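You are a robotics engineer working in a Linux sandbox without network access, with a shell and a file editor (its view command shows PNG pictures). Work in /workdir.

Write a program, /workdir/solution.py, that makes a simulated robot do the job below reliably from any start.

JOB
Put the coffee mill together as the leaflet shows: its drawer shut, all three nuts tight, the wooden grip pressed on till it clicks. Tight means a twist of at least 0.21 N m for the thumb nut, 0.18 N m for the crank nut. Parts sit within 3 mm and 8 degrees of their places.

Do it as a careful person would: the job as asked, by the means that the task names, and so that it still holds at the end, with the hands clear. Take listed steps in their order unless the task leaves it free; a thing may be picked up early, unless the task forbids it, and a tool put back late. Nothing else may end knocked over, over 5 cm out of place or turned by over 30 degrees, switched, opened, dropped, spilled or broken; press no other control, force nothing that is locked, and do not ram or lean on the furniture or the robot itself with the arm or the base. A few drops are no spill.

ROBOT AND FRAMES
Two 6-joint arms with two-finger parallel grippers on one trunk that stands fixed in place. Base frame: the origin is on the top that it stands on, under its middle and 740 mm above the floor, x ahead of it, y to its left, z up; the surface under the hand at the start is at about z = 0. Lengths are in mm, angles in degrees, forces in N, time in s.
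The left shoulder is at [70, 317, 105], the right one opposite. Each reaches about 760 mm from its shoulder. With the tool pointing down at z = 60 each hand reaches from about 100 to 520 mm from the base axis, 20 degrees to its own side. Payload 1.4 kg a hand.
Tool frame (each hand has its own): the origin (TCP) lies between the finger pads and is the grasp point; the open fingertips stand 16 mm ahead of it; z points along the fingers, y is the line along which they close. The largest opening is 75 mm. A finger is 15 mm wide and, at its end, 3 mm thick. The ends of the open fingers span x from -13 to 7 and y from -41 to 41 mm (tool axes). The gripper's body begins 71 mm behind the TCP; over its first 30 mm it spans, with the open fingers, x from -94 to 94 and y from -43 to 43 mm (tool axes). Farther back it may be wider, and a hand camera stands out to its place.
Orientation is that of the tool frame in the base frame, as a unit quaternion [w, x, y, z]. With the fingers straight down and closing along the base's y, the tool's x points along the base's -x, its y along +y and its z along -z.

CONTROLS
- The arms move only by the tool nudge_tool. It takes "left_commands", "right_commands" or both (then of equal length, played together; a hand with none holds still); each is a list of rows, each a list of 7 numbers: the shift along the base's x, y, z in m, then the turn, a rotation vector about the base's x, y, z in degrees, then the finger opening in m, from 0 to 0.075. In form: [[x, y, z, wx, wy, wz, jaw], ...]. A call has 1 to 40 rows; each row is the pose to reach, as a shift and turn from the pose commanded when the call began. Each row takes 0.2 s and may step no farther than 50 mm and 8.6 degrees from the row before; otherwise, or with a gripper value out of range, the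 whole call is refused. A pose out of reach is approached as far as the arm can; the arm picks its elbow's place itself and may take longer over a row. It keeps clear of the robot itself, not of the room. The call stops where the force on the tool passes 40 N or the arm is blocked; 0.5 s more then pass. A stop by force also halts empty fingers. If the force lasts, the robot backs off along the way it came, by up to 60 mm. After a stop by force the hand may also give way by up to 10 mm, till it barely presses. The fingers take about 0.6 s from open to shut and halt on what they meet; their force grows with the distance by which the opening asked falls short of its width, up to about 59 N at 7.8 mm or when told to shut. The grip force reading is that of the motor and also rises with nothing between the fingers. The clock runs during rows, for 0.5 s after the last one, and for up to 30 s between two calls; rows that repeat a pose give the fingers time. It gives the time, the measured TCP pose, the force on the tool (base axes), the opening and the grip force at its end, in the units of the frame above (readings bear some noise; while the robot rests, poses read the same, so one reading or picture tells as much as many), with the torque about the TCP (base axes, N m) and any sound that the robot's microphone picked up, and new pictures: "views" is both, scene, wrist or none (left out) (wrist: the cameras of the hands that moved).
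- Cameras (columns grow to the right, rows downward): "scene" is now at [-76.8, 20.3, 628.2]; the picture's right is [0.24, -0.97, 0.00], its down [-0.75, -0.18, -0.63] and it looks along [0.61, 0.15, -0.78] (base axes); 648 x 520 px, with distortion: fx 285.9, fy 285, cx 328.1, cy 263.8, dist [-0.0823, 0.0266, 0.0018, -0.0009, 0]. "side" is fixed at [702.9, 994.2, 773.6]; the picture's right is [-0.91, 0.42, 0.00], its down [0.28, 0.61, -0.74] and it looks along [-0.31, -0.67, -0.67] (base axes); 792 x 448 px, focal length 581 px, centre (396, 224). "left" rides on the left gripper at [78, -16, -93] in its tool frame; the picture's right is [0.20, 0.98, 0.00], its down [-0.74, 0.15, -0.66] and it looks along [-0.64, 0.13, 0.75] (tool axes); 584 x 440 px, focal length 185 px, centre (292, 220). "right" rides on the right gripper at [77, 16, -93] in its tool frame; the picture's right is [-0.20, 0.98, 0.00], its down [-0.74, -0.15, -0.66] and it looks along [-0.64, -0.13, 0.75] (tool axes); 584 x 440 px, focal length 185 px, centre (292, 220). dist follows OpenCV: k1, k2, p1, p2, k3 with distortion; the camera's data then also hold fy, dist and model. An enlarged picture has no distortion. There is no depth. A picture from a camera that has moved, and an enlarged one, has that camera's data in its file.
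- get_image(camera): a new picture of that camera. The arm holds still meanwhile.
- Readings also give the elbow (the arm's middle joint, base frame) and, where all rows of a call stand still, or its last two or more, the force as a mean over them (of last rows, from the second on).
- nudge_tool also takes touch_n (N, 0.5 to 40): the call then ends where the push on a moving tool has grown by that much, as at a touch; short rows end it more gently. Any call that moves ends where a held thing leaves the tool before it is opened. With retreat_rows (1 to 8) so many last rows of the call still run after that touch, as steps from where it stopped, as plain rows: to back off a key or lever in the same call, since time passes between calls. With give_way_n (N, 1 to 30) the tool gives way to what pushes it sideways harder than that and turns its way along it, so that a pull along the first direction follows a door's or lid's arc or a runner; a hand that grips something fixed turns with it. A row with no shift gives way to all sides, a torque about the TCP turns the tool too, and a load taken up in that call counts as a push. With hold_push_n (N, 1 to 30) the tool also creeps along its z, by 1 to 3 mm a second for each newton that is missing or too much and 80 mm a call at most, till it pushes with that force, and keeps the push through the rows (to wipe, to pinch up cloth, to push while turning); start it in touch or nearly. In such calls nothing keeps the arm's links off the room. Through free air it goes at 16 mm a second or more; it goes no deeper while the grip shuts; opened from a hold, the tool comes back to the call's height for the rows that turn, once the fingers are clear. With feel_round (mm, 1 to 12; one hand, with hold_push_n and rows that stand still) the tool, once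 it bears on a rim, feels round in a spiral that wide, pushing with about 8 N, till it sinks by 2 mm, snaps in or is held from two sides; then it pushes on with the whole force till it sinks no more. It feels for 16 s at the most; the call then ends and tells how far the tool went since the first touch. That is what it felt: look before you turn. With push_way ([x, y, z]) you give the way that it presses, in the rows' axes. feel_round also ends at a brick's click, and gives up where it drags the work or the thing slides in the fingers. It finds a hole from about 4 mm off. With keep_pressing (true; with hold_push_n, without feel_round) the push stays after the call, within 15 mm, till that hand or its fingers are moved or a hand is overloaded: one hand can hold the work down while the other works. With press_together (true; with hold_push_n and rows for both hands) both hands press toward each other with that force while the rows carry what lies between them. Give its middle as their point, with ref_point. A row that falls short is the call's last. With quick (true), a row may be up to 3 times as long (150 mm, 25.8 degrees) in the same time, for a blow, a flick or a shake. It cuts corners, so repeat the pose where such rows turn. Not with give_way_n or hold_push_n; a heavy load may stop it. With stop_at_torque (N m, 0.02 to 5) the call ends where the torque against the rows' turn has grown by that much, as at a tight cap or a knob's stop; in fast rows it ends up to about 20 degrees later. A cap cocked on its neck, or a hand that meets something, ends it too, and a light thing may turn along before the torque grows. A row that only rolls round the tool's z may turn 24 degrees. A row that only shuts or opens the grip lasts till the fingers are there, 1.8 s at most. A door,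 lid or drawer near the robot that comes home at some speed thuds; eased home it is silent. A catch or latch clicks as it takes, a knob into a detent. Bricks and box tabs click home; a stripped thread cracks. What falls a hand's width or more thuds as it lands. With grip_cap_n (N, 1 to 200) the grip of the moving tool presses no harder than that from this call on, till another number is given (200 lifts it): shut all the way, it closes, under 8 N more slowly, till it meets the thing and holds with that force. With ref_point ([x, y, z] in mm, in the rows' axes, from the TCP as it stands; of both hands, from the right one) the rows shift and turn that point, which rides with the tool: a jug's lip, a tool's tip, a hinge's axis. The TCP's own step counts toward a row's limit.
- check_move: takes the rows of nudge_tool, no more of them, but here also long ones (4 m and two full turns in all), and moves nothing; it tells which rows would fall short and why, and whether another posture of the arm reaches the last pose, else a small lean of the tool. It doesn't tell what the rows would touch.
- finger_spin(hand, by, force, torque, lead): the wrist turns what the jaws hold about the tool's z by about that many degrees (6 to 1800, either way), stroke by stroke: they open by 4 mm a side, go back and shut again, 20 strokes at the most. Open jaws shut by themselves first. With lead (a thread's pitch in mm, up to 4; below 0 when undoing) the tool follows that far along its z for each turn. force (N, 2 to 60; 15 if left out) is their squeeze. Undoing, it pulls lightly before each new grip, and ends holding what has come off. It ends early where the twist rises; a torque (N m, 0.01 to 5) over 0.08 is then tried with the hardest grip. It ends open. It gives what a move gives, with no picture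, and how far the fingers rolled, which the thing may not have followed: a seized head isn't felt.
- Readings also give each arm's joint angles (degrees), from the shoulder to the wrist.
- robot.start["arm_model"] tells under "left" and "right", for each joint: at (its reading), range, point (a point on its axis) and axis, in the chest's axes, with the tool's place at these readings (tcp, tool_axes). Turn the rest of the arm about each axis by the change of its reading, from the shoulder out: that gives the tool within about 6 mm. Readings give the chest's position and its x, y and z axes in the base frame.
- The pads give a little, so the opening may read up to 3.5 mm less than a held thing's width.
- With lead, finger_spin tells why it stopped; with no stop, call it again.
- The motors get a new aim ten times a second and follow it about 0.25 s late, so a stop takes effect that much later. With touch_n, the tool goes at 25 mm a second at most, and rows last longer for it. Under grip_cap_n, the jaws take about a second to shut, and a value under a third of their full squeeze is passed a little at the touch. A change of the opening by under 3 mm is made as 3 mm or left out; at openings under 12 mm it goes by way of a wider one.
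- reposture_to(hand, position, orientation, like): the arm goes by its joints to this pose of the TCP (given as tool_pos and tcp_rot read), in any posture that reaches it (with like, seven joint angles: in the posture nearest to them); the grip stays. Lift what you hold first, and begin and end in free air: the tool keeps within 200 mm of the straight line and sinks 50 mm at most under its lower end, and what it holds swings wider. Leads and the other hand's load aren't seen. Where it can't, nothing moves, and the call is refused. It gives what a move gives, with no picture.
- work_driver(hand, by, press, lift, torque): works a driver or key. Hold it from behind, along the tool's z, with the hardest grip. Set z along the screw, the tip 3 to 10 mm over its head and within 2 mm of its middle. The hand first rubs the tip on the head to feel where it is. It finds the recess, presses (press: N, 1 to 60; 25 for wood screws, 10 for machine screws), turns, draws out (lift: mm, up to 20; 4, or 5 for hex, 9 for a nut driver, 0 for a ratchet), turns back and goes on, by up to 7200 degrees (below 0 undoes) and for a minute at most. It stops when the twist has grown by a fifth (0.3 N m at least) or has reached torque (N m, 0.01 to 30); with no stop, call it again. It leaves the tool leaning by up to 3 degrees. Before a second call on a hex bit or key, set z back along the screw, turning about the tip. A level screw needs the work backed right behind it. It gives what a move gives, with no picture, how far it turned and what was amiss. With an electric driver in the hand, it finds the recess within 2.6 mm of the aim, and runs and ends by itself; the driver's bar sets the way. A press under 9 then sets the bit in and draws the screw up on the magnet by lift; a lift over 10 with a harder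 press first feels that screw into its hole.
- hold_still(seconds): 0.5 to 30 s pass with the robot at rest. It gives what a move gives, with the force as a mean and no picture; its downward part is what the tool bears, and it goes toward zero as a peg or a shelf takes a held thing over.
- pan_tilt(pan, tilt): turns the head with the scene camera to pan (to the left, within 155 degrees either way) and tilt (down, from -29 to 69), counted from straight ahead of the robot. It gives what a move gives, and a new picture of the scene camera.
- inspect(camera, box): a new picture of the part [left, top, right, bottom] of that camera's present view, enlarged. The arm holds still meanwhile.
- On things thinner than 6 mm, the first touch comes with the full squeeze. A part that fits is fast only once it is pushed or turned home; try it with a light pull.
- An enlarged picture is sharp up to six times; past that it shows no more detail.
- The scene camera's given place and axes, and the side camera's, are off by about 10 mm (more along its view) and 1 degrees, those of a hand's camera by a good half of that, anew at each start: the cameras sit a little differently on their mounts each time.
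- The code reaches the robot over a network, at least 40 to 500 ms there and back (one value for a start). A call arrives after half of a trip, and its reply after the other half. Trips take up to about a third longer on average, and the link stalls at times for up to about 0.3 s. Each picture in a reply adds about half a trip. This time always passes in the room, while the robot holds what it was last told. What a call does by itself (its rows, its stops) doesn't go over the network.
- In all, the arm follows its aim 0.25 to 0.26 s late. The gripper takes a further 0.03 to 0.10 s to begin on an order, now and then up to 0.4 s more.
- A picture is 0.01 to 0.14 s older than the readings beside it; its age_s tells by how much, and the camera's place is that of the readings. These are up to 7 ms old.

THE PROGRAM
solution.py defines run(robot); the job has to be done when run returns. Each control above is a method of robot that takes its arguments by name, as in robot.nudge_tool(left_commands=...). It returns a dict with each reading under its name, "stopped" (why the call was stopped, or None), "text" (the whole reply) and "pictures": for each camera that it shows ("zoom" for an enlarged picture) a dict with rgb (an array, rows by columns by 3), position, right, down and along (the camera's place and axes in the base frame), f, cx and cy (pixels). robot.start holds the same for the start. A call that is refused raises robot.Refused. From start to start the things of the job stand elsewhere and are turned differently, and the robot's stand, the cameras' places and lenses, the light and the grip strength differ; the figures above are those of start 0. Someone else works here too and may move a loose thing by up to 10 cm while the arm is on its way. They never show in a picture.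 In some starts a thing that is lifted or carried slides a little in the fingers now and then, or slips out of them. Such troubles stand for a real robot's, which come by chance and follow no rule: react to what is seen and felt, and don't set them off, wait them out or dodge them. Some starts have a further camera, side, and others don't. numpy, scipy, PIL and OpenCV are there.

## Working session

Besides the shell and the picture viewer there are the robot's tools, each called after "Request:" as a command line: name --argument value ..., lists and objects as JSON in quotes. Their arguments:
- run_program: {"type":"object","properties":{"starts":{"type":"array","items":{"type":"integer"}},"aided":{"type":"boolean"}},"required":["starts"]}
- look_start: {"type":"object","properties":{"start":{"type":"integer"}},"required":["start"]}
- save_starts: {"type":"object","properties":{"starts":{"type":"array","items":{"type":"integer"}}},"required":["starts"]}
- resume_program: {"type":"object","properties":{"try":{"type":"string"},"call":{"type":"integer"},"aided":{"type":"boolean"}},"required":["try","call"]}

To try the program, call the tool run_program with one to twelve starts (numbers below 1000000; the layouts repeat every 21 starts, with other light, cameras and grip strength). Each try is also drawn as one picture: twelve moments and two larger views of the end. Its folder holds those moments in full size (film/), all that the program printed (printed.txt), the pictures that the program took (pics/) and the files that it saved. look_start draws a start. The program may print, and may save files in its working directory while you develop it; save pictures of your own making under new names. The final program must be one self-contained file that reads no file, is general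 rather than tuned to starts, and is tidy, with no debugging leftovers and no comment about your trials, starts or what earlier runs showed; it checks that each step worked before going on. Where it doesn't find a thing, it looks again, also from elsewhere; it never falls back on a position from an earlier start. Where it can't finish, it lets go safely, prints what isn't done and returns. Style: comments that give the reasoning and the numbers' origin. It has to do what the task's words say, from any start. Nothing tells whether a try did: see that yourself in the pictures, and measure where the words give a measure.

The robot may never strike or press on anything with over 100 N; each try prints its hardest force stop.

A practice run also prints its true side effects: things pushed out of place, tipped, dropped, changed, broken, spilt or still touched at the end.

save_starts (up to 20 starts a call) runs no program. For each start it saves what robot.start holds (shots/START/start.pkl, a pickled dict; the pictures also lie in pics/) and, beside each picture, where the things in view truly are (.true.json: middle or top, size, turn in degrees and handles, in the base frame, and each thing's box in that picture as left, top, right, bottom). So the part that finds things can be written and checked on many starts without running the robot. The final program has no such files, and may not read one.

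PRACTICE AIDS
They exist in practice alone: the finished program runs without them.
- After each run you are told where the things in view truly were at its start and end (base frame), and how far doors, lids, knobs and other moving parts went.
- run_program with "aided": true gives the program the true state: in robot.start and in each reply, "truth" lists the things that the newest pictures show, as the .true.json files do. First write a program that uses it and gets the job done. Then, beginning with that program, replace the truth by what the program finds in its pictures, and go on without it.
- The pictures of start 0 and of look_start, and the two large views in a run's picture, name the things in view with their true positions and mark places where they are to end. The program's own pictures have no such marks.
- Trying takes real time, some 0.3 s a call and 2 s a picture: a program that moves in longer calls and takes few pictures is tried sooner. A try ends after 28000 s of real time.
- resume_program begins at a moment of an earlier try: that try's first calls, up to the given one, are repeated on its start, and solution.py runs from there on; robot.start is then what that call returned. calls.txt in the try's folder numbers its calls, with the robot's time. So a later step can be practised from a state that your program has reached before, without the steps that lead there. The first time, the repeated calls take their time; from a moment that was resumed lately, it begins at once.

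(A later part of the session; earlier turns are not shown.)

```bash
cd /workdir && cat src/l_hands.py
```

```text
# --------------------------------------------------------------------------------------
# Taking, moving and putting down.
# --------------------------------------------------------------------------------------

class Hands(Planner):
    def __init__(self, robot):
        super().__init__(robot)
        self.under_way = None

    def begin(self, way):
        """Give the way's arm, with the other one out of its way."""
        arm, self.under_way = self.arms[way.side], way
        self.park(arm.other, avoid=way.balls)
        for T in way.tight:
            if not arm.may_reach(T, way.grasp.opening):
                self.shunned.append((way.side, T, math.inf))
                raise Barred("the arm would meet the robot")
        return arm

    def vet(self, way):
        """Find out whether a way is barred before anything is picked up for it."""
        if way.tight:
            self.begin(way)

    def settle(self, arm, T, within=0.45, tries=6):
        """The joints stick and stop some 0.5 mm off, at random; nudge them till the TCP is at T."""
        for _ in range(tries):
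            if norm((T[:3, 3] - arm.T[:3, 3]) * (1, 1, 0.5)) < within:
                return
            arm.trim(0.7)
            arm.play([arm.command_for(T)] * 2)

    def sink(self, arm, T, speed=25):
        """Lower the hand to T. Gives whether it got there: the joints' friction alone leaves it
        up to 1.2 mm short, and beyond that the arm bears on something with 3 N for each mm."""
        arm.line(T, speed=speed, rest=1)
        if 1.0 < arm.T[2, 3] - T[2, 3] < 2.0:
            arm.line(shifted(T, -1.5 * Z), speed=speed, rest=1)
        return arm.T[2, 3] - T[2, 3] < 1.0

    def come_in(self, arm, T, via):
        """The last of the way to a grasp, after the hand's droop has been made good."""
        arm.trim()
        barred = "would meet" in arm.line(via, T, speed=60, rest=1)["text"]
        # Friction alone leaves it up to 8 mm off, but then each nudge helps.
        before, off = 9.0, norm(arm.T[:3, 3] - T[:3, 3])
        while 0.9 < off < before - 1:
            self.settle(arm, T, 0.9, 1)
            before, off = off, norm(arm.T[:3, 3] - T[:3, 3])
        if off > 3.5:
            arm.line(via, speed=60)
            raise Trouble("the arm would meet the robot" if barred else "the fingers meet something")

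    def close_on(self, arm, grasp, what, back=None, **options):
        """The pads give, so the opening reads about a millimetre under the width."""
        arm.grip(0, **options)
        if abs(arm.gap - grasp.width + 1) > 3:
            arm.grip(grasp.opening)
            arm.line(backed_off(arm.aimed, 30) if back is None else back, speed=60)
            raise Trouble(f"the fingers missed the {what}")

    def approach(self, arm, thing, way, distance=40):
        """Come near a thing on the table and look at it. Gives the way's goal as the hand's camera has it."""
        self.travel(arm, backed_off(way.goal @ way.grasp.tool, distance), way.grasp.opening)
        before, seen = thing.T, self.sight_loose(thing, arm.side)
        if seen is None:
            self.forget(thing)
            raise Trouble(f"the {thing.kind.name} isn't where it was")
        T = levelled(thing.kind, seen[1].T, thing.T)
        thing.lying, thing.doubt = set_like(thing.kind, T, thing.T), 3.0
        distance, angle = apart(before, thing.lying)
        if distance > 20 + thing.kind.radius / 5 or angle > 15:
            raise Trouble(f"the {thing.kind.name} has been moved")
        return T @ inv(before) @ way.goal

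    def take_thing(self, thing, way):
        arm, grasp = self.begin(way), way.grasp
        seen = self.approach(arm, thing, way)
        T = seen @ grasp.tool
        self.come_in(arm, T, backed_off(T, 20))
        self.close_on(arm, grasp, thing.kind.name)
        # Closing, the pads have centred it between them.
        hold = inv(arm.T) @ seen
        arm.held, arm.grasp, thing.holder = thing, grasp, arm
        thing.tumbled, self.spindle_drawn = grasp.put is not None, self.spindle_drawn or thing.kind is SPINDLE
        arm.hold = shifted(hold, -(hold @ grasp.tool)[1, 3] * Y)
        arm.line(shifted(arm.aimed, 40 * Z) if thing.kind is SPINDLE else backed_off(arm.aimed, 32), speed=60, rest=1)
        arm.trim()
        self.check_hold(arm)

    @staticmethod
    def check_grip(arm):
        if arm.gap < arm.grasp.width - 4.5:
            raise Trouble(f"the {arm.held.kind.name} has slipped out")

    def check_hold(self, arm):
        """See that the thing is still in the fingers, and how."""
        self.check_grip(arm)
        return self.sight_held(arm) or self.sight_held(arm, slip=3)

    def let_go(self, arm, seat=None, more=10):
        thing = arm.held
        thing.seat, thing.holder, arm.held = seat, None, None
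        arm.grip(min(75, arm.grasp.width + more))

    def put_down(self, way):
        arm = self.begin(way)
        thing = arm.held
        self.travel(arm, backed_off(way.goal @ inv(arm.hold), 30))
        arm.trim()
        self.check_hold(arm)
        T = way.goal @ inv(arm.hold)
        arm.line(shifted(T, 5 * Z), speed=60)
        self.sink(arm, shifted(T, 0.5 * Z))
        thing.lying, thing.doubt = set_like(thing.kind, thing.T, landing(thing.kind, way.goal)), 3.0
        thing.tumbled |= bool(thing.kind.tips(way.goal)[0] > 1)
        self.let_go(arm, more=14)
        arm.line(backed_off(arm.aimed, 35), rest=1)
        arm.trim()
        if thing.tumbled:
            self.look_after(thing, arm)

    def look_after(self, thing, arm):
        """See where a thing has got to that was pushed, or left to tip."""
        thing.doubt = 10.0
        seen = self.sight_loose(thing, arm.side)
        if not seen:
            self.forget(thing)
            raise Trouble(f"the {thing.kind.name} was lost from sight")
        self.lay(thing, *seen)

    def rake(self, thing, way):
        """Draw or push a thing along the table, and see how far it has come."""
        arm = self.begin(way)
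        T = self.approach(arm, thing, way, 30) @ way.grasp.tool
        arm.trim()
        arm.line(shifted(T, 8 * Z), speed=40, rest=1)
        self.settle(arm, shifted(T, 8 * Z), 0.7, 3)
        arm.line(T, speed=20, rest=1)
        arm.line(shifted(T, way.extra), speed=25)
        arm.line(backed_off(shifted(T, way.extra), 30), rest=1)
        thing.lying = shifted(thing.lying, way.extra / 2)
        self.look_after(thing, arm)

    def clear(self, way, keep_out=None, depth=0):
        """Move the first loose thing out of a way."""
        if depth > 2:
            raise Trouble("too much is in the way")
        self.shift(way.blockers[0], (), way.balls if keep_out is None else np.vstack([way.balls, keep_out]), depth + 1)

    def shift(self, thing, wanted=(), keep_out=None, depth=0):
        """Make one move toward having a thing where a wanted way can take it, or else out of the way."""
        kind, judge = thing.kind, Judge(self, [thing])

        def holds_by(grasps):
            return ranked(way for side in SIDES for grasp in grasps for way in judge.picks(kind, thing.T, side, grasp)[:1])

        holds = holds_by(righting_grasps(kind, kind.stance(thing.T)) if thing.toppled else GRASPS[kind] + SHIFTS.get(kind, []))
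        way = best(holds)
        if not way and not thing.toppled:
            way = min(norm(thing.middle - foot) for foot in ARM_FOOT.values()) > 560 and self.rake_way(thing)
            holds = [] if way else holds_by(askew_grasps(kind))
        way = way or best(holds) or self.push_way(thing)
        if way is None:
            raise Trouble(f"the {kind.name} is out of reach")
        if way.blockers:
            return self.clear(way, keep_out, depth)
        if not holds:
            return self.rake(thing, way)
        # The holds that leave it least tipped come first; a few of each arm's are enough to choose from.
        grades = {hold: kind.tips(hold.grasp.put)[0] // 12 if thing.toppled else 0 for hold in holds if not hold.blockers}
        for grade in sorted(set(grades.values())):
            few = [hold for side in SIDES for hold in [hold for hold in grades if hold.side == side and grades[hold] == grade][:4]]
            plan = self.put_aside_way(thing, few, wanted, keep_out) or self.put_aside_way(thing, few, (), keep_out)
            if plan:
                self.vet(plan[1])
                self.take_thing(thing, plan[0])
                return self.put_down(plan[1])
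        raise Trouble(f"there is no room for the {kind.name}")

    def put_away(self, arm):
        """Put what the hand holds down on a free spot."""
        hold = Way(arm.side, Grasp(arm.grasp.width, inv(arm.hold)), None, 0, None, [])
        plan = self.put_aside_way(arm.held, [hold])
        if plan is None:
            raise Trouble(f"there is no room for the {arm.held.kind.name}")
        self.put_down(plan[1])

    def fetch(self, kind, find_ways):
        """Get a part into a hand such that one of the ways to put it on is open. Gives that way."""
        for _ in range(14):
            ways = find_ways()
            if not ways:
                raise Trouble(f"no hand can put the {kind.name} on")
            arm = next((arm for arm in self.arms.values() if arm.held), None)
            if arm:
                way = best(way for way in ways if way.side == arm.side and way.grasp is arm.grasp and arm.held.kind is kind)
                if way:
                    self.begin(way)
                    return way
                self.put_away(arm)
            things = [thing for thing in self.things if thing.kind is kind and thing.seat is None]
            if ways[0].blockers and ways[0].blockers[0] not in things:
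                self.clear(ways[0])
                continue
            # Putting it down and taking it anew is worth 12 points of a way's score.
            good = [way for way in ways if set(way.blockers) <= set(things) and (way.score > ways[0].score - 12 or kind is SPINDLE)]
            options = [(way.score + pick.score, thing, way, pick) for thing in things for judge in [Judge(self, [thing])]
                       for way in good for pick in judge.picks(kind, thing.T, way.side, way.grasp)[:1]]
            if options:
                _, thing, way, pick = max(options, key=lambda option: option[0])
                if not pick.blockers:
                    self.vet(way)
                    self.take_thing(thing, pick)
                    self.begin(way)
                    return way
                if thing.in_block:
                    self.clear(pick)
                    continue
            thing = min(things, key=lambda thing: norm(thing.middle - ARM_FOOT[ways[0].side]))
            if thing.in_block:
                raise Trouble("no hand reaches both the spindle and the case")
            self.shift(thing, [way for way in good if clears_table(kind.stances[0], way.grasp)][:6] or ways[:1])
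        raise Trouble(f"the {kind.name} couldn't be brought to hand")

    def slide_case(self, way):
        """The case drags with some 12 N, which bends the soft wrist by 10 degrees. So it goes by short
        steps, each aimed past its goal by most of what the joints are lagging."""
        arm, grasp = self.begin(way), way.grasp
        self.travel(arm, shifted(self.bearings.case() @ grasp.tool, 35 * Z), grasp.opening)
        self.find_case(arm.side)
        T = self.bearings.case() @ grasp.tool
        self.come_in(arm, T, shifted(T, 15 * Z))
        self.close_on(arm, grasp, CASE.name)
        hold = inv(arm.T) @ self.bearings.case()
        try:
            for _ in range(70):
                now = arm.T @ hold
                now = flat(*now[:2, 3], yaw_of(now))
                self.bearings.forget_case(now, 6, 5)
                distance, angle = apart(now, way.goal)
                if distance < 5 and angle < 3 or arm.gap < grasp.width - 6:
                    break
                wanted = solve_arm(arm.side, between(now, way.goal, min(1, 12 / (distance + 1e-6), 5 / (angle + 1e-6))) @ inv(hold))
                aimed = solve_arm(arm.side, arm.aim)
                if wanted is None or aimed is None:
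                    break
                aim = forward(arm.side, aimed + 0.9 * (wanted - arm.true_q))
                arm.play([between(arm.aim, aim, share) for share in (1 / 3, 2 / 3, 1)], pressing=True)
        finally:
            arm.line(arm.T, rest=1)
            arm.grip(grasp.opening)
            arm.line(shifted(arm.aimed, 35 * Z), rest=1)
            arm.trim()
        if not self.find_case(arm.side):
            self.park(arm)
            if not self.find_case("scene"):
                raise Trouble("the case was lost from sight")

    def next_slide(self, needs):
        """`needs` pairs what a slide should aim at with what is enough, the best pair first.
        Gives the slide to make, or None if the case may stay."""
        for aim, enough in needs:
            if enough(self.bearings.case()):
                return None
            way = self.case_move(aim) or self.case_move(enough)
            if way:
                return way
        raise Trouble("there is no place for the case at which the hands can work")

    def place_case(self, *needs):
        for _ in range(12):
            way = self.next_slide(needs)
            if way is None:
                return
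            judge = Judge(self)
            for _ in range(12):
                way.blockers = judge.in_the_way(way.balls)[0]
                if not way.blockers:
                    self.slide_case(way)
                    break
                self.clear(way)
                judge = Judge(self)
        raise Trouble("the case couldn't be brought within reach")
```

```bash
cd /workdir && cat src/x_dev.py tmp/x3.py; cat tmp/sim.py
```

```text
# ---- development only ----
import pickle, os, traceback
np.set_printoptions(precision=1,suppress=True,linewidth=220)
_LOG=open('log.txt','a')
_CALLS=open('replies.txt','a')
def log(*a):
    print(*a,file=_LOG,flush=True)
def truth_things(t):
    t=t['things'] if isinstance(t,dict) else t
    out={}
    for x in t: out[x['name']+('2' if x['name'] in out else '')]=x
    return out
TRUTH={}; _T0=time.time()
class Spy:
    def __init__(s,robot):
        s._r=robot; s.start=robot.start; s.Refused=robot.Refused; s.n=0; s.calls=0; s.clock=0; s.truth=robot.start.get('truth'); s.last=robot.start
        if s.truth: TRUTH.update(truth_things(s.truth))
    def __getattr__(s,name):
        f=getattr(s._r,name)
        def call(**k):
            r=f(**k); s.calls+=1; s.clock=r.get('clock',s.clock)
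            if 'left_tool_pos' in r: s.last=r
            if r.get('truth'): s.truth=r['truth']; TRUTH.update(truth_things(s.truth))
            extra=[l for l in r['text'].split('\n') if not l.startswith(('left_','right_','chest','clock','head pan','truth'))] if name not in('inspect','get_image') else []
            side='left' if 'left_commands' in k else 'right' if 'right_commands' in k else None
            print('#%d %.1f [%.0f] %s'%(s.calls,s.clock,time.time()-_T0,name),[len(v) if isinstance(v,list) else v for v in k.values()],[l[:400] for l in extra],
                  side and name!='check_move' and (side,r[side+'_tool_pos'],r[side+'_force'],r[side+'_finger_gap'],r[side+'_grasp_force'],r[side+'_joint angles']),file=_CALLS,flush=True)
            if r.get('stopped') or name!='check_move' and any(w in r['text'] for w in ('sound','heard','click','thud','crack','reach')): log('   !! #%d %.0fs %s'%(s.calls,s.clock,name),r.get('stopped'),[e[:200] for e in extra])
            return r
        return call
_look=Rig.look
def _look2(self,name,points=None,around=0.0):
    v=_look(self,name,points,around); s=self.robot; v.n=s.n
    d=dict(f=v.f,cx=v.centre[0]+.5,cy=v.centre[1]+.5,camera=v.camera,name=name,given=v.given,x=self.bearings.x.copy(),P=self.bearings.P.astype(np.float32),mounts=self.bearings.mounts,truth=s.truth,call=s.calls,
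           q={k:a.q for k,a in self.arms.items()},gap={k:a.gap for k,a in self.arms.items()},T={k:a.T for k,a in self.arms.items()},
           things=[(t.kind.name,t.T) for t in getattr(self,'things',[])],
           png=cv2.imencode('.jpg',v.rgb[...,::-1],[cv2.IMWRITE_JPEG_QUALITY,97])[1])
    pickle.dump(d,open('v%03d.pkl'%s.n,'wb')); s.n+=1
    return v
Rig.look=_look2
NAMES={'mill case':(CASE,(0,8)),'grounds drawer':(DRAWER,(0,-33.5)),'outer burr':(BURR,(0,0)),'steel spindle':(SPINDLE,(0,0)),'thrust washer':(WASHER,(0,0)),'cone burr':(CONE,(0,0)),'spindle sleeve':(SLEEVE,(0,0)),'red hopper':(HOPPER,(0,0)),'hopper cover':(COVER,(0,0)),'notched grind ring':(GRIND_RING,(0,0)),'lock ring':(LOCK_RING,(0,0)),'crank arm':(CRANK,(-34.5,0)),'thumb nut':(THUMB_NUT,(0,0)),'thumb nut2':(THUMB_NUT,(0,0)),'crank nut':(CRANK_NUT,(0,0)),'wooden crank grip':(GRIP,(0,0))}
def true_pose(n,t=None):
    t=t or TRUTH[n]; k,off=NAMES[n]
    return flat(*t['centre'][:2],t['yaw'],t['foot_top_z'][0])@pose((*off,0))
def truth_of(b,thing):
    """the true pose of a thing in the true case's frame, from the newest picture"""
    c=[(norm(vec(*x['centre'])-thing.middle),x) for x in b.robot.truth or [] if x['name'] in NAMES and NAMES[x['name']][0] is thing.kind]
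    if not c or 'mill case' not in TRUTH: return ''
    x=min(c,key=lambda c:c[0])[1]; T=inv(true_pose('mill case'))@true_pose(x['name'],x)
    return 'TRUE %s yaw %.0f tilt %s'%(T[:3,3],yaw_of(T),x['tilt'])
def _d(x):
    if isinstance(x,Thing): return x.kind.name
    if isinstance(x,Kind): return x.name
    if isinstance(x,Arm): return x.side
    if isinstance(x,Way): return 'way(%s lean %.0f w%.0f score %.0f extra %s blk %s)'%(x.side,math.degrees(math.acos(np.clip(-x.grasp.tool[2,2],-1,1))),x.grasp.width,x.score,x.extra if np.isscalar(x.extra) else '',[t.kind.name for t in x.blockers])
    if isinstance(x,Fit): return 'fit(%.2f n%d s%.1f %s)'%(x.cover,x.count,x.strain,x.step)
    if isinstance(x,np.ndarray) and x.size==3: return str(x)
    if isinstance(x,tuple): return ' '.join(map(_d,x)).strip()
    if isinstance(x,(str,bool,type(None))): return str(x)
    if isinstance(x,(int,float)): return '%.1f'%x
    return ''
def _at(b): return '#%d %.0fs'%(b.robot.calls,b.robot.clock)
def _after(cls,name):
    f=getattr(cls,name)
    def w(self,*a,**k):
        r=f(self,*a,**k); t=next((x for x in a if isinstance(x,Thing)),None) or next((x.held for x in a if isinstance(x,Arm)),None)
        log('      %s v%d #%d'%(name,self.robot.n-1,self.robot.calls),_d(a),'=>',_d(r),truth_of(self,t) if t and name in('sight_seated','sight_tilt') else ''); return r
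    setattr(cls,name,w)
def _before(cls,name):
    f=getattr(cls,name)
    def w(self,*a,**k):
        log('  >',name,_at(self),'cpu %.0f'%time.process_time(),_d(a)); return f(self,*a,**k)
    setattr(cls,name,w)
for _n in ('sight_case','sight_fingers','sight_loose','sight_seated','sight_held','sight_tilt','sight_spindle'): _after(Bench,_n)
for _n in ('take_thing','put_down','rake','slide_case','clear','put_away','find_all','confirm','forget','reach_crank','screw','swing_crank','feel_in'): _before(Mill,_n)
_adopt=Survey.adopt
def _adopt2(self,t):
    _adopt(self,t); log('      FOUND',t.kind.name,t.middle,'%.0f'%yaw_of(t.T),'v%d'%(self.robot.n-1))
Survey.adopt=_adopt2
_sink=Hands.sink
def _sink2(self,arm,T,*a,**k):
    C=inv(self.bearings.case()); H=arm.hold if arm.held else np.eye(4); p0=(C@arm.T@H)[:3,3]; r=_sink(self,arm,T,*a,**k)
    log('        sink #%d'%self.robot.calls,r,p0,'->',(C@arm.T@H)[:3,3],'short %.1f'%(arm.T[2,3]-T[2,3]),'F',self.robot.last[arm.side+'_force']); return r
Hands.sink=_sink2
def _stroked(self,nut,arm,helper,tight,angle):
    k=self.k=getattr(self,'k',0)+1 if nut.turned>130 else 0
    if self.robot.truth and (tight or k%6==2): self.robot.get_image(camera='scene')
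    log('        stroke',k,_at(self),'twist %.2f gap %.1f turned %.2f %s %.0f'%(self.robot.last[arm.side+'_torque'][2],arm.gap,nut.turned/360,'TIGHT' if tight else '',angle),'lag',(arm.aimed-arm.T)[:3,3],'%.1f'%rotvec(arm.aim@inv(arm.read))[2],'z %.1f'%nut.seat[2,3],helper and (helper.aimed-helper.T)[:3,3] if helper else '',truth_of(self,nut) if tight or k%6==2 else '')
Mill.stroked=_stroked
def _troubled(self,t):
    log('  TROUBLE',_at(self),t,[f.name for f in traceback.extract_tb(t.__traceback__)][1:])
    if not isinstance(t,Trouble): log('CRASH',traceback.format_exc())
Mill.troubled=_troubled
def _shared():
    g=globals(); out={n:v for n,v in g.items() if isinstance(v,(Kind,type)) and n[0]!='_'}
    for k,gs in GRASPS.items(): out.update({'%s/%d'%(k.name,i):x for i,x in enumerate(gs+SHIFTS.get(k,[]))})
    return out
def dump(b,tag):
    b.take(b.robot.hold_still(seconds=0.5)); ids={id(v):n for n,v in _shared().items()}; ids[id(b.robot)]='robot'
    class P(pickle.Pickler):
        def persistent_id(s,o): return ids.get(id(o))
    lenses=b.lenses; b.lenses={n:{k:(v if k!='rgb' else np.broadcast_to(np.uint8(0),v.shape[:2]+(0,))) for k,v in l.items()} for n,l in lenses.items()}
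    P(open('state_%s.pkl'%tag,'wb')).dump((b,TRUTH,b.robot.calls,b.robot.n)); b.lenses=lenses
def load_state(f,robot):
    sh=_shared(); sh['robot']=robot
    class U(pickle.Unpickler):
        def persistent_load(s,n): return sh[n]
    b,t,robot.calls,robot.n=U(open(f,'rb')).load(); TRUTH.update(t)
    b.__dict__.setdefault('refuted',[]); b.__dict__.setdefault('spindle_drawn',False)
    for x in b.things: x.__dict__.setdefault('faint',False); x.__dict__.setdefault('tumbled',False); x.__dict__.setdefault('unsure',False)
    return b
def report(b):
    if not b.robot.truth: return
    b.robot.get_image(camera='scene')
    for t in b.things:
        if t.seat is not None: log('END',t.kind.name,truth_of(b,t))
def drive(b,first=0,last=99):
    steps=b.steps()
    try:
        for k,step in list(enumerate(steps))[first:last]:
            log('STEP',k,step[0],_at(b),'cpu %.0f'%time.process_time(),'real %.0f'%(time.time()-_T0)); b.insist(*step[1:]); dump(b,k+1); log('   state',k+1,'call',b.robot.calls)
        log('ALL DONE',_at(b))
    except Trouble as e: log('FAILED',_at(b),e); print('FAILED',e)
    except Exception: log('CRASH',_at(b),traceback.format_exc()); print('CRASH'); return
    b.stand_clear(); report(b); import resource; log('FINISHED',_at(b),'rss',resource.getrusage(resource.RUSAGE_SELF).ru_maxrss//1024,'cpu %.0f'%time.process_time(),'real %.0f'%(time.time()-_T0))
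def run(robot):
    drive(Mill(Spy(robot)))

# practice only: let go of some parts in mid-carry, to exercise the recovery
_follow=Arm.follow
class GiveUp(BaseException): pass
def _follow2(self,path,pace=1.0,jaw=None,rest=0):
    b=self.rig
    if time.time()-_T0>2000: raise GiveUp()
    if not(self.held and self.held.kind in b.to_drop): return _follow(self,path,pace,jaw,rest)
    kind=self.held.kind; b.to_drop.remove(kind)
    dense=[a+(c-a)*s for a,c in itertools.pairwise(path) for s in np.linspace(0,1,math.ceil(np.abs(c-a).max()/4)+2)[1:]]
    k=int(b.dice.integers(1,max(len(dense)-1,2)))
    _follow(self,[path[0]]+dense[:k],pace,jaw,0); p=self.held.middle
    nxt=forward(self.side,b.bearings.reading_for(self.side,dense[min(k,len(dense)-1)])); nxt=between(self.aim,nxt,0.6)
    self.play([between(self.aim,nxt,s) for s in (.33,.66,1)],min(75,self.grasp.width+12)); self.grip(0)
    b.robot.hold_still(seconds=3); b.look('scene')
    C=inv(b.bearings.case())
    log('  DROP',kind.name,_at(b),p,'in case frame',apply(C,p),[(x['centre'],x['yaw'],x['tilt']) for x in b.robot.truth or [] if x['name'] in NAMES and NAMES[x['name']][0] is kind])
    raise Trouble('dropped for practice')
Arm.follow=_follow2
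def run(robot):
    b=Mill(Spy(robot)); b.dice=np.random.default_rng(int(abs(robot.start['left_tool_pos'][0]*1000+robot.start['right_force'][0]*77777)))
    kinds=[BURR,SPINDLE,WASHER,CONE,SLEEVE,HOPPER,THUMB_NUT,THUMB_NUT,COVER,GRIND_RING,LOCK_RING,CRANK,CRANK_NUT,GRIP]
    b.to_drop=[kinds[k] for k in b.dice.choice(len(kinds),5,replace=False)]; log('TO DROP',[k.name for k in b.to_drop])
    try: drive(b)
    except GiveUp: log('GAVE UP',_at(b)); print('gave up')
"""Kinematic dry run of the whole job with perfect sight."""
from tmp.fake import *
import traceback
LEAF=pickle.load(open('/workdir/tmp/leaf.pkl','rb'))
def true_pose(t):
    k,off=NAMES[t['name']]
    if k is GRIP: return flat(*t['centre'][:2],t['yaw'])@pose(-apply(GRIP.stances[0],GRIP.middle)*(1,1,0))@GRIP.stances[0]
    return flat(*t['centre'][:2],t['yaw'],t['foot_top_z'][0])@pose((*off,0))
OUT=[]
def say(*a): OUT.append(' '.join(map(str,a))); V and print(*a,flush=True)
class Fake(Mill):
    def __init__(s,k,jig=0):
        T,table,start,mounts=LEAF[k]; s.robot=None; s.arms={x:Arm(x,s) for x in SIDES}; s.take(start); s.bearings=Bearings(mounts); s.things=[]; s.table=table; s.clock=0; s.width={}; s.refuted=[]; s.spindle_drawn=False; s.shunned=[]; s.under_way=None
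        rng=np.random.default_rng(jig); G=flat(*rng.normal(0,6,2),rng.normal(0,1)) if jig else np.eye(4)
        for t in L[str(k)]:
            th=Thing(NAMES[t['name']][0],G@true_pose(t),s); s.things.append(th)
            if th.kind is CASE: s.bearings.forget_case(th.lying,1,1)
            if th.kind is SPINDLE: s.things.append(Thing(BLOCK,flat(*th.lying[:2,3],yaw_of(th.lying)),s))
        s.things.append(Thing(LEAFLET,T,s))
    def survey(s):
        for arm in s.arms.values():
            arm.line(shifted(arm.T,20*Z)); arm.follow([arm.true_q,solve_arm(arm.side,parked(arm.side,arm.q[0]))],rest=1)
        s.park()
    def check_things(s): s.clock+=1.5
    def find_case(s,name): s.clock+=1; return True
    def sight_loose(s,t,name): s.clock+=1; return (None,Fit(t.T))
    def lay(s,*a): pass
    def sight_tilt(s,*a): pass
    def sight_seated(s,t,*a): s.clock+=1; return Fit(t.T)
    def sight_held(s,arm,*a,**k): s.clock+=1; return Fit(arm.held.T)
    def close_on(s,arm,grasp,*a,**k): s.width[arm.side]=grasp.width; return Mill.close_on(s,arm,grasp,*a,**k)
    def sight_spindle(s,n): return None
    def reach_crank(s,way): s.width[way.side]=way.grasp.width; say('      crank hold',D(way),'crank %.0f'%s.crank, 'CRANKED'*(abs(s.crank)>20)); return Mill.reach_crank(s,way)
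    def rake(s,t,way): s.width[way.side]=0; say('      RAKE',t.kind.name,D(way),t.middle[:2],way.extra); Mill.rake(s,t,way)
    def stroked(s,nut,*a): s.turns=nut.turned/360
    def screw(s,nut,way,helper=None): say('      screw',D(way)); s.turns=0; s.span=way.extra; Mill.screw(s,nut,way,helper)
    def take_thing(s,t,way): say('      take',t.kind.name,D(way),t.middle[:2]); Mill.take_thing(s,t,way)
    def put_down(s,way): say('      PUT DOWN',s.arms[way.side].held.kind.name,way.goal[:2,3]); Mill.put_down(s,way)
    def slide_case(s,way): say('      SLIDE',D(way),s.bearings.case()[:2,3],round(yaw_of(s.bearings.case())),'->',way.goal[:2,3],round(yaw_of(way.goal))); Mill.slide_case(s,way)
    def swing_crank(s,g,b): say('      SWING %.0f'%s.crank,g); Mill.swing_crank(s,g,b)
    def troubled(s,t): say('   TROUBLE',t,[f.name for f in traceback.extract_tb(t.__traceback__)][1:])
def D(x): return '(%s lean %.0f sc %.0f %s)'%(x.side,math.degrees(math.acos(np.clip(-x.grasp.tool[2,2],-1,1))),x.score,x.extra if np.isscalar(x.extra) else '')
def play(self,aims,jaws=None,pressing=False,**o):
    b=self.rig; jaws=np.broadcast_to(self.jaw if jaws is None else jaws,len(aims)); b.clock+=0.2*len(aims)+0.8; prev=self.aim; f=3 if o.get('quick') else 1
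    who=[x.name for x in traceback.extract_stack()][-5:-1]
    for A in aims:
        d,a=apart(prev,A); prev=A
        if d>50*f or a>8.6*f: say('   STEP TOO LONG',round(d),round(a,1),who)
        if slack(self.side,A)<-4 : say('   REACH',round(slack(self.side,A)),who); break
    self.aim=self.read=aims[-1]; self.q=solve_arm(self.side,self.aim); self.jaw=float(jaws[-1])
    if self.jaw>self.gap or self.jaw>b.width.get(self.side,0): self.gap=self.jaw
    else: self.gap=max(b.width.get(self.side,0)-1,0)
    self.buckled=False
    other=self.other; g=least_gap(b.arm_balls(self.side,self.true_q,self.gap),b.arm_balls(other.side,other.true_q,other.gap))
    if g<0: say('   ARMS TOUCH',round(g),who)
    return dict(text='click',stopped='torque' if 'stop_at_torque' in o and b.turns>6 else None)
Arm.play=play
def may_reach(self,T,jaw):
    room=self.rig.room(self); c=room.crowding(room.balls(solve_arm(self.side,T),jaw)); return 55-c>float(os.environ.get('GAP',15))
Arm.may_reach=may_reach
g['print']=lambda *a:None
def go(k,jig=0):
    OUT.clear(); b=Fake(k,jig); t0=time.process_time(); ok=True
    for step in b.steps():
        say('  ',step[0],'%.0fs cpu %.0f'%(b.clock,time.process_time()-t0))
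        try: b.insist(*step[1:])
        except Trouble as e: say('FAILED',step[0],e); ok=False; break
        except Exception: say('CRASH',traceback.format_exc()); ok=False; break
    if ok: b.stand_clear()
    txt='\n'.join(OUT); open(f'/workdir/tmp/sim{k}.txt','w').write(txt+'\n')
    print(k,'OK' if ok else OUT[-1][-600:],'sim %.0f cpu %.0f'%(b.clock,time.process_time()-t0),{w:txt.count(w) for w in ('PUT DOWN','RAKE','SLIDE','SWING','CRANKED','would meet','TROUBLE','TOO LONG','REACH','TOUCH') if w in txt},flush=True)
    return b
V=False
if __name__=='__main__':
    V=len(sys.argv)==2
    for k in sys.argv[1:]: go(*map(int,k.split(':')))
```

```bash
cd /workdir && sed -n 1,150p src/m_mill.py
```

```text
# --------------------------------------------------------------------------------------
# Putting the mill together. Each step may be begun again after any trouble.
# --------------------------------------------------------------------------------------

class Thread:
    """A nut runs down freely for about `turns` turns. It is then tightened to `torque` N m."""

    def __init__(self, pitch, turns, torque):
        self.pitch, self.turns, self.torque = pitch, turns, torque


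# Over 0.55 N m a thumb nut would turn the case. The crank nut takes up to 0.25 just to level the crank.
THREADS = {THUMB_NUT: Thread(1.25, 6.1, 0.30), CRANK_NUT: Thread(1.0, 6.4, 0.33)}


class Mill(Hands):
    def seated(self, kind, stud=None):
        """The part of this kind that is on the mill, or on that stud; else None."""
        return next((thing for thing in self.things if thing.kind is kind and thing.seat is not None
                     and (stud is None or thing.seat[0, 3] * stud > 0)), None)

    @property
    def crank(self):
        """The way that the crank points, in the case's frame."""
        return yaw_of(self.the(CRANK).seat)

    def feel_in(self, arm, P):
        """Lower the held part to where it is let go; P is its pose when seated. The wrist is too soft
        to slide a part about, so it is dabbed down where the hole most likely is, and each miss rules
        out what lies around. Gives P as it was felt."""
        kind, fitting = arm.held.kind, FITTINGS[arm.held.kind]
        ticks = np.arange(-20, 21) * 0.35
        grid = np.stack(np.meshgrid(ticks, ticks, 0, indexing="ij"), -1)[:, :, 0]
        offsets, higher = grid @ rz(heading(arm.T[:3, 1]) - 90).T, 0.0

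        def tool(P, height):
            return shifted(P, (height + higher - fitting.seat) * Z) @ inv(arm.hold)

        def height():
            return arm.held.T[2, 3] - P[2, 3] + fitting.seat - higher

        for gate in fitting.gates:
            # The pads leave less doubt across the fingers than along them.
            belief = (1 + ((grid / (4.5 if kind is SPINDLE else 3, 1.8, 1)) ** 2).sum(2)) ** -3
            floor = max(gate - 7, fitting.release)
            for dab, twist in enumerate(itertools.cycle(fitting.twists if gate == fitting.gates[-1] else (0,))):
                landed = offsets.reshape(-1, 3)[ndimage.gaussian_filter(belief, fitting.capture / 0.7).argmax()]
                aim = shifted(P, landed) @ flat(0, 0, twist)
                if dab or gate == fitting.gates[0]:
                    # Coming from above, the joints have taken up their play before the last step.
                    arm.line(tool(aim, gate + 8), tool(aim, gate + 3), speed=40, rest=1)
                    self.settle(arm, tool(aim, gate + 3), max(0.5, fitting.capture / 2.5), 3)
                    landed = (arm.held.T - P)[:3, 3] * (1, 1, 0)
                if self.sink(arm, tool(aim, gate - 3)):
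                    self.sink(arm, tool(aim, floor))
                self.check_grip(arm)
                if height() < floor + 2.2:
                    break
                if dab == 17:
                    raise Trouble(f"the {kind.name} doesn't go on")
                belief *= 1 - 0.85 * np.exp(-(((offsets - landed) ** 2).sum(2) / fitting.capture ** 2) ** 2)
                higher = min(higher + max(height() - gate, 0), 4)
                arm.line(tool(aim, gate + 5), speed=40)
            P = aim
        if floor > fitting.release:
            self.sink(arm, tool(P, fitting.release), 40)
        # A ring that binds in the fingers' hold runs down once it is let go; lifting it would pull the spindle out.
        if height() > fitting.release + 3 and kind not in (WASHER, CONE, SLEEVE, GRIND_RING, LOCK_RING):
            raise Trouble(f"the {kind.name} sticks on its way")
        return P

    def rise(self, arm, by):
        arm.trim()
        while by > 5 and slack(arm.side, shifted(arm.aimed, by * Z)) < -3:
            by -= 3
        arm.line(shifted(arm.aimed, max(by, 1) * Z), speed=70, rest=1)

    def put_on(self, kind, find_ways):
        """Fetch a part, put it on and open the fingers. Gives the way in which that was done."""
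        way, fitting = self.fetch(kind, find_ways), FITTINGS[kind]
        arm = self.arms[way.side]
        self.travel(arm, shifted(self.bearings.case() @ way.goal, (fitting.hover - fitting.seat) * Z) @ inv(arm.hold))
        arm.trim()
        self.check_hold(arm)
        if not self.find_case(arm.side):
            self.find_case("scene")
        P = self.bearings.case() @ way.goal
        if kind is SPINDLE:
            self.sight_tilt(arm)
        top = self.sight_spindle(arm.side) if kind in (CRANK, CRANK_NUT) else None
        if top is not None:
            P = pose(top + (fitting.seat - SPINDLE_TOP) * Z, P[:3, :3])
        if kind is GRIP:
            self.sight_crank(arm.side)
            P = pose(apply(self.the(CRANK).T, (CRANK_THROW, 0, 10)), P[:3, :3])
        try:
            P = inv(self.bearings.case()) @ self.feel_in(arm, P)
        except Trouble:
            # It may sit otherwise in the fingers than it seems to. As no way has this grasp, it is put down and taken anew.
            arm.grasp, arm.held.tumbled = Grasp(arm.grasp.width, inv(arm.hold)), True
            self.rise(arm, fitting.hover - arm.held.T[2, 3])
            raise
        # A nut rests where its thread begins, and the grip where it begins to bind.
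        self.let_go(arm, shifted(P, (fitting.release - fitting.seat) * Z) if kind in (*THREADS, GRIP) else pose(way.goal[:3, 3], P[:3, :3]))
        return way

    def fit(self, kind, find_ways=None):
        """Put on a part that needs no fastening, and see that it has got to its seat."""
        fitting = FITTINGS[kind]
        if not self.seated(kind):
            arm = self.arms[self.put_on(kind, find_ways or (lambda: self.fitting_ways(kind, self.bearings.case()))).side]
            self.rise(arm, fitting.hover - fitting.release)
            self.check_seat(self.seated(kind), arm)

    def check_seat(self, thing, arm):
        """See a part on its seat. Unseen it may just be hidden, unless it turns up on the table."""
        if self.sight_seated(thing, arm.side, (1, 1, 2), (1, 1, 2)):
            return
        self.park(arm)
        if self.sight_seated(thing, "scene", (1, 1, 2), (1, 1, 2)):
            return
        thing.unsure = True
        self.search("scene", (thing.kind,), toppled=True)
        for other in [other for other in self.things if other.faint and other.loose]:
            self.confirm(other)
        thing.unsure = thing.kind not in self.missing()
        if thing.unsure:
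            self.things.remove(thing)
            raise Trouble(f"the {thing.kind.name} has fallen off")

    def fit_crank(self):
        """Of the four ways in which it fits the spindle's square, the leaflet's is liked best,
        provided that the nut and the grip can then be put on."""
        C, first = self.bearings.case(), yaw_of(self.the(SPINDLE).seat)
        spans = {crank: self.crank_span(C, crank) for crank in wrap(first + np.arange(0, 360, 90))}
        worth = {crank: span / 4 + (span >= 50) * (100 + 100 * (abs(crank) < 45)) for crank, span in spans.items()}

        def find_ways():
            ways = []
            for crank, bonus in worth.items():
                for way in self.fitting_ways(CRANK, self.bearings.case(), [seat_of(CRANK, crank)]):
                    way.score += bonus
                    ways.append(way)
            return ranked(ways)

        self.fit(CRANK, find_ways)

    def set_crank(self, seat):
```

```bash
cd /workdir && sed -n 385,513p src/m_mill.py
```

```text
    @property
    def drawer_out(self):
        return (DRAWER_SEAT - self.the(DRAWER).seat)[1, 3]

    def shut_drawer(self):
        drawer = self.the(DRAWER)
        way = best(self.shutting_ways(self.bearings.case(), self.drawer_out))
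        if way is None:
            raise Trouble("no hand can shut the drawer")
        for _ in range(4):
            if way.blockers:
                self.clear(way)
                way.blockers = Judge(self).in_the_way(way.balls)[0]
        arm, grasp = self.begin(way), way.grasp
        # Shut fingers come down 5 mm before the knob.
        at_knob = pose((0, 0 if grasp.width else -5, 0)) @ grasp.tool
        self.travel(arm, backed_off(drawer.T @ at_knob, 35), grasp.opening)
        self.sight_drawer(arm.side, "scene")
        T, out = pose(apply(drawer.T, at_knob[:3, 3]), (self.bearings.case() @ at_knob)[:3, :3]), self.drawer_out
        self.come_in(arm, T, backed_off(T, 18))
        # It is lifted level first. 3 mm past its place takes up the joints' friction and doesn't yet move the case.
        level, near, home = (self.bearings.case() @ DRAWER_SEAT @ pose((0, -left, 1)) @ grasp.tool for left in (out, min(out, 6), -3))
        try:
            # A hard grip would wedge it in its opening, and push the case away.
            if grasp.width:
                self.close_on(arm, grasp, "drawer's knob", grip_cap_n=14)
            arm.line(level, near, speed=40)
            arm.line(home, speed=15, rest=2)
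            drawer.seat = DRAWER_SEAT
        finally:
            arm.grip(grasp.opening, grip_cap_n=200)
            arm.line(backed_off(shifted(arm.T, -3 * self.bearings.case()[:3, 1]), 35), speed=60, rest=1)
        # Unseen, it counts as shut only if it was nearly so before this push.
        if self.drawer_out > 1.8 if self.sight_drawer(arm.side, "scene") else out > 5:
            raise Trouble("the drawer isn't home")

    def check_drawer(self):
        self.park()
        if self.sight_drawer("scene") and self.drawer_out > 2.2:
            self.shut_drawer()

    def recover(self):
        """After a trouble: take fresh readings, and give up for lost what has left the fingers."""
        for arm in self.arms.values():
            arm.trim()
            arm.play([arm.aim])
            if arm.held and arm.gap < arm.grasp.width - 4.5:
                self.things.remove(arm.held)
                arm.held = None
                self.robot.hold_still(seconds=5)        # round parts roll on for some seconds

    def insist(self, step, *arguments):
        """Try a step up to ten times; a move that the controller turned down counts a third.
        A way that went wrong is liked less after that."""
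        troubles = bars = 0
        while True:
            self.under_way = None
            try:
                if troubles:
                    self.recover()
                if step != self.survey:
                    self.check_things()
                while True:
                    try:
                        return step(*arguments)
                    except Barred as bar:
                        self.troubled(bar)
                        bars += 1
                        if bars > 60:
                            raise
            except Exception as trouble:        # a fit or a plan may also fail numerically, and work from the next picture
                print(f"Trouble: {trouble}")
                self.troubled(trouble)
                turned_down = "meet the robot" in str(trouble) and not isinstance(trouble, Barred)
                troubles += 1 / 3 if turned_down else 1
                if troubles >= 10:
                    raise
                if self.under_way:
                    self.shunned.append((self.under_way.side, self.under_way.tool, math.inf if self.under_way.tight and turned_down else 6))

    def troubled(self, trouble):
        pass

    def steps(self):
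        def mill(span, cranks=(0,)):
            return lambda C: self.suits_mill(C, span, cranks)

        def both(C):
            return self.suits_drawer(C) and mill(70)(C)

        # A slide isn't exact, so it aims at something to spare. The leaflet has the crank over the right-hand thumb nut.
        other_cranks = (0, 90, 180, 270)
        return [("find the parts", self.survey),
                ("make way for the drawer", self.place_case, (both, self.suits_drawer)),
                ("put the drawer in", self.insert_drawer),
                ("shut the drawer", self.shut_drawer),
                ("bring the case within reach", self.place_case, (mill(70), mill(50)), (mill(70, other_cranks), mill(50, other_cranks))),
                *((f"put the {kind.name} on", self.fit, kind) for kind in (BURR, SPINDLE, WASHER, CONE, SLEEVE, HOPPER)),
                ("tighten the first thumb nut", self.fasten_thumb_nut, -STUD_OUT),
                ("tighten the second thumb nut", self.fasten_thumb_nut, STUD_OUT),
                *((f"put the {kind.name} on", self.fit, kind) for kind in (COVER, GRIND_RING, LOCK_RING)),
                ("put the crank arm on", self.fit_crank),
                ("tighten the crank nut", self.fasten_crank_nut),
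                ("press the wooden grip on", self.fit_grip),
                ("see that the drawer is still shut", self.check_drawer)]

    def stand_clear(self):
        """Put down whatever is held, and draw both hands back."""
        for arm in self.arms.values():
            try:
                self.recover()
                if arm.held:
                    self.put_away(arm)
                self.park(arm)
            except Exception as trouble:
                print(f"The {arm.side} hand couldn't be cleared: {trouble}")


def run(robot):
    mill = Mill(robot)
    steps = mill.steps()
    try:
        while steps:
            mill.insist(*steps[0][1:])
            print("Done:", steps.pop(0)[0])
    except Exception:
        print("Not done:", "; ".join(step[0] for step in steps))
    mill.stand_clear()
```

```bash
cd /workdir && cat tmp/t2.py tmp/t3.py tmp/rv.py tmp/ed.py; sed -n '/^def locate/,/^$/p' src/d_vision.py; sed -n '/^def locate/,$p' src/d_vision.py | head -70
```

```text
from tmp.rv import *
b,v=bench('runs/045_start151/v005.pkl')
c=b.colours(v); blob=c.blobs()[0]; kind=CASE
for s,T in c.guess(CASE,CASE.stances[0],blob)[:3]:
    thing=Thing(kind,T,b); b.bearings.forget_case(T,1,1); slide=1.5+kind.radius/15
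    thing=Thing(BLOCK,T,b); mid=apply(T,CASE.middle)
    for f,rs in ((.25,0),(.25,6),(1,0),(1,6),(2,6)):
        t0=time.time()
        prior=b.bearings.doubt(v,thing.placed,mid)*f+spread((slide,slide,.3),(.2,.2,6))
        fit=locate(v,kind.mesh,T,prior,mid,(),(0,-6,6),3,restarts=rs)
        print(round(yaw_of(T)),f,rs,'%.2f %.1f'%(fit.cover,fit.strain),fit.step.round(1),'%.1fs'%(time.time()-t0))
from tmp.rv import *
from dev import grid
Mill.note=lambda s,k,fit,score,shown: print('   note',k.name,'cover %.2f strain %.1f agree %.2f shown %.2f'%(fit.cover,fit.strain,score[0],shown[0]),apply(fit.T,k.middle).round(),'tilt %.0f'%tilt_of(fit.T))
ims=[]
for run,k,kind in ((158,297,THUMB_NUT),(158,161,THUMB_NUT),(159,351,THUMB_NUT),(147,208,CONE),(153,177,THUMB_NUT),(153,205,THUMB_NUT)):
    b,v=bench(f'runs/045_start{run}/v{k:03d}.pkl'); c=b.colours(v); print(run,k)
    for blob in c.blobs()[:2]:
        print('  blob',len(blob),'area %.0f of %.0f'%(c.area(kind.paint,blob),kind.paint_area),[[round(s,2) for s,T in c.guess(kind,S,blob)[:2]] for S in kind.stances])
        t=b.identify(c,blob,[kind],True); print('  =>',t and (t.middle.round(),t.faint))
    ims+=[cv2.resize(v.rgb,(292,220)),cv2.resize(np.dstack([c.like(kind.paint)*255,c.like('table')*255,np.maximum(c.covered,c.beyond*.5)*255]).astype(np.uint8),(292,220))]
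grid(ims,4)
from tmp.fake import *
def bench(f):
    """a Mill around a saved view"""
    v=dev.loadview(g,f); d=v.d; b=Mill.__new__(Mill); b.robot=None; b.refuted=[]; b.spindle_drawn=True; b.shunned=[]; b.table=None; b.bearings=Bearings(d['mounts']); b.bearings.x=d['x'].copy(); b.bearings.P=d['P'].astype(float)
    b.arms={s:Arm(s,b) for s in SIDES}
    for s,a in b.arms.items(): a.q=d['q'][s]; a.gap=d['gap'][s]
    K={k.name:k for k in g.values() if isinstance(k,Kind)}; b.things=[Thing(K[n],T,b) for n,T in d['things']]
    run=os.path.dirname(f); b.table_tints={}
    for n in ('scene','left','right'):
        class W: rgb=cv2.imread(f'{run}/pics/000_{n}.png')[...,::-1]
        b.table_tints[n]=table_tint(W)
    b.blank_arms(v); b.look=lambda *a,**k:v; b.given=lambda n:v.given
    return b,v
def sub(p,a,b,n=1):
    p='/workdir/src/'+p+'.py'; s=open(p).read(); assert a in s,(p,a); open(p,'w').write(s.replace(a,b,n))
def cut(p,a,b,new=''):
    """replace from the start of a up to (not including) b"""
    p='/workdir/src/'+p+'.py'; s=open(p).read(); i=s.index(a); j=s.index(b,i) if b else len(s); open(p,'w').write(s[:i]+new+s[j:])
def locate(view, mesh, T0, prior, pivot=None, others=(), turns=(0,), tries=2, more_views=(), restarts=0):
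    """Find a mesh near T0: slide its outline over the picture as far as the prior allows, at
    each of the turns about the vertical, then refine the best places from coarse to fine.
    Restarts shake the best fit loose from where it may have caught on the wrong edges."""
    pivot = apply(T0, mesh.points.mean(0)) if pivot is None else pivot
    starts = []
    for turn in turns:
        T = turned(T0, turn * Z, pivot)
        points, directions = edge_points(mesh, *outline(view, mesh, T, others, 200))
        if len(points) < 12:
            continue
        rows = motion_rows(view, apply(T, points), pivot)
        G = rows.mean(0)
        scatter = G @ prior @ G.T + np.eye(2) * 0.01
        reach = min(3 * math.sqrt(np.linalg.eigvalsh(scatter)[1]) + 3, 300)
        gain = prior @ G.T @ np.linalg.inv(scatter)
        # What a shift can't mend: how far the outline may still be warped, in pixels.
        rest = prior - gain @ G @ prior
        warp = math.sqrt(np.einsum("nki,ij,nkj->", rows, rest, rows) / len(rows))
        # The outline is tried nearer and farther too, along the way it warps most.
        root = np.linalg.cholesky(rest + 1e-9 * np.eye(6))
        worst = root @ np.linalg.svd(rows.reshape(-1, 6) @ root, full_matrices=False)[2][0]
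        for share in (0,) if warp < 2 else (0, -1.2, 1.2) if warp < 6 else (0, -0.7, 0.7, -1.4, 1.4, -2.1, 2.1):
            at, normals = drawn_at(view, stepped(T, share * worst, pivot), points, directions)
            seen = view.inside(at)
            if seen.sum() >= 12:
                shrink = 4 if warp > 6 else 2 if warp > 2 or reach > 60 and np.ptp(at, axis=0).max() > 70 else 1
                starts += [(score * (1 - 0.02 * share ** 2), T, share * worst + gain @ shift, warp)
                           for score, shift in best_shifts(view, at[seen], normals[seen], reach, shrink, tries)]
    starts.sort(key=lambda start: -start[0])
    fits = [refine([view, *more_views], mesh, T, prior, pivot, others, step,
                   [r for r in (24, 16, 11) if r < 2 * warp] + [7, 5, 3.5, 2.5, 2])
            for score, T, step, warp in starts[:tries] if score > 0.6 * starts[0][0]]
    best = max(fits, key=Fit.merit, default=Fit(T0))
    dice = np.random.default_rng(0)
    for attempt in range(restarts if fits else 0):
        # Two starts that end at one well covered place are enough.
        if best.cover > 0.6 and sum(fit.cover > best.cover - 0.03 for fit in fits) >= 2:
            break
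        origin = stepped(best.T, np.r_[-best.step[:3], 0, 0, 0], pivot)
        origin = stepped(origin, np.r_[0, 0, 0, -best.step[3:]], pivot)
        shake = np.linalg.cholesky(prior) @ dice.normal(0, 0.25 + 0.25 * (attempt % 3), 6)
        # The outline's middle stays where it was found; only its warp changes.
        fits.append(refine([view, *more_views], mesh, origin, prior, pivot, others, best.step + shake - gain @ G @ shake,
                           [r for r in (32, 24, 16, 16, 11, 11) if r < 3 * warp] + [7, 7, 5, 3.5, 2.5, 2], 200))
        best = max(fits, key=Fit.merit)
    return best
def locate(view, mesh, T0, prior, pivot=None, others=(), turns=(0,), tries=2, more_views=(), restarts=0):
    """Find a mesh near T0: slide its outline over the picture as far as the prior allows, at
    each of the turns about the vertical, then refine the best places from coarse to fine.
    Restarts shake the best fit loose from where it may have caught on the wrong edges."""
    pivot = apply(T0, mesh.points.mean(0)) if pivot is None else pivot
    starts = []
    for turn in turns:
        T = turned(T0, turn * Z, pivot)
        points, directions = edge_points(mesh, *outline(view, mesh, T, others, 200))
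        if len(points) < 12:
            continue
        rows = motion_rows(view, apply(T, points), pivot)
        G = rows.mean(0)
        scatter = G @ prior @ G.T + np.eye(2) * 0.01
        reach = min(3 * math.sqrt(np.linalg.eigvalsh(scatter)[1]) + 3, 300)
        gain = prior @ G.T @ np.linalg.inv(scatter)
        # What a shift can't mend: how far the outline may still be warped, in pixels.
        rest = prior - gain @ G @ prior
        warp = math.sqrt(np.einsum("nki,ij,nkj->", rows, rest, rows) / len(rows))
        # The outline is tried nearer and farther too, along the way it warps most.
        root = np.linalg.cholesky(rest + 1e-9 * np.eye(6))
        worst = root @ np.linalg.svd(rows.reshape(-1, 6) @ root, full_matrices=False)[2][0]
        for share in (0,) if warp < 2 else (0, -1.2, 1.2) if warp < 6 else (0, -0.7, 0.7, -1.4, 1.4, -2.1, 2.1):
            at, normals = drawn_at(view, stepped(T, share * worst, pivot), points, directions)
            seen = view.inside(at)
            if seen.sum() >= 12:
                shrink = 4 if warp > 6 else 2 if warp > 2 or reach > 60 and np.ptp(at, axis=0).max() > 70 else 1
                starts += [(score * (1 - 0.02 * share ** 2), T, share * worst + gain @ shift, warp)
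                           for score, shift in best_shifts(view, at[seen], normals[seen], reach, shrink, tries)]
    starts.sort(key=lambda start: -start[0])
    fits = [refine([view, *more_views], mesh, T, prior, pivot, others, step,
                   [r for r in (24, 16, 11) if r < 2 * warp] + [7, 5, 3.5, 2.5, 2])
            for score, T, step, warp in starts[:tries] if score > 0.6 * starts[0][0]]
    best = max(fits, key=Fit.merit, default=Fit(T0))
    dice = np.random.default_rng(0)
    for attempt in range(restarts if fits else 0):
        # Two starts that end at one well covered place are enough.
        if best.cover > 0.6 and sum(fit.cover > best.cover - 0.03 for fit in fits) >= 2:
            break
        origin = stepped(best.T, np.r_[-best.step[:3], 0, 0, 0], pivot)
        origin = stepped(origin, np.r_[0, 0, 0, -best.step[3:]], pivot)
        shake = np.linalg.cholesky(prior) @ dice.normal(0, 0.25 + 0.25 * (attempt % 3), 6)
        # The outline's middle stays where it was found; only its warp changes.
        fits.append(refine([view, *more_views], mesh, origin, prior, pivot, others, best.step + shake - gain @ G @ shake,
                           [r for r in (32, 24, 16, 16, 11, 11) if r < 3 * warp] + [7, 7, 5, 3.5, 2.5, 2], 200))
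        best = max(fits, key=Fit.merit)
    return best
```

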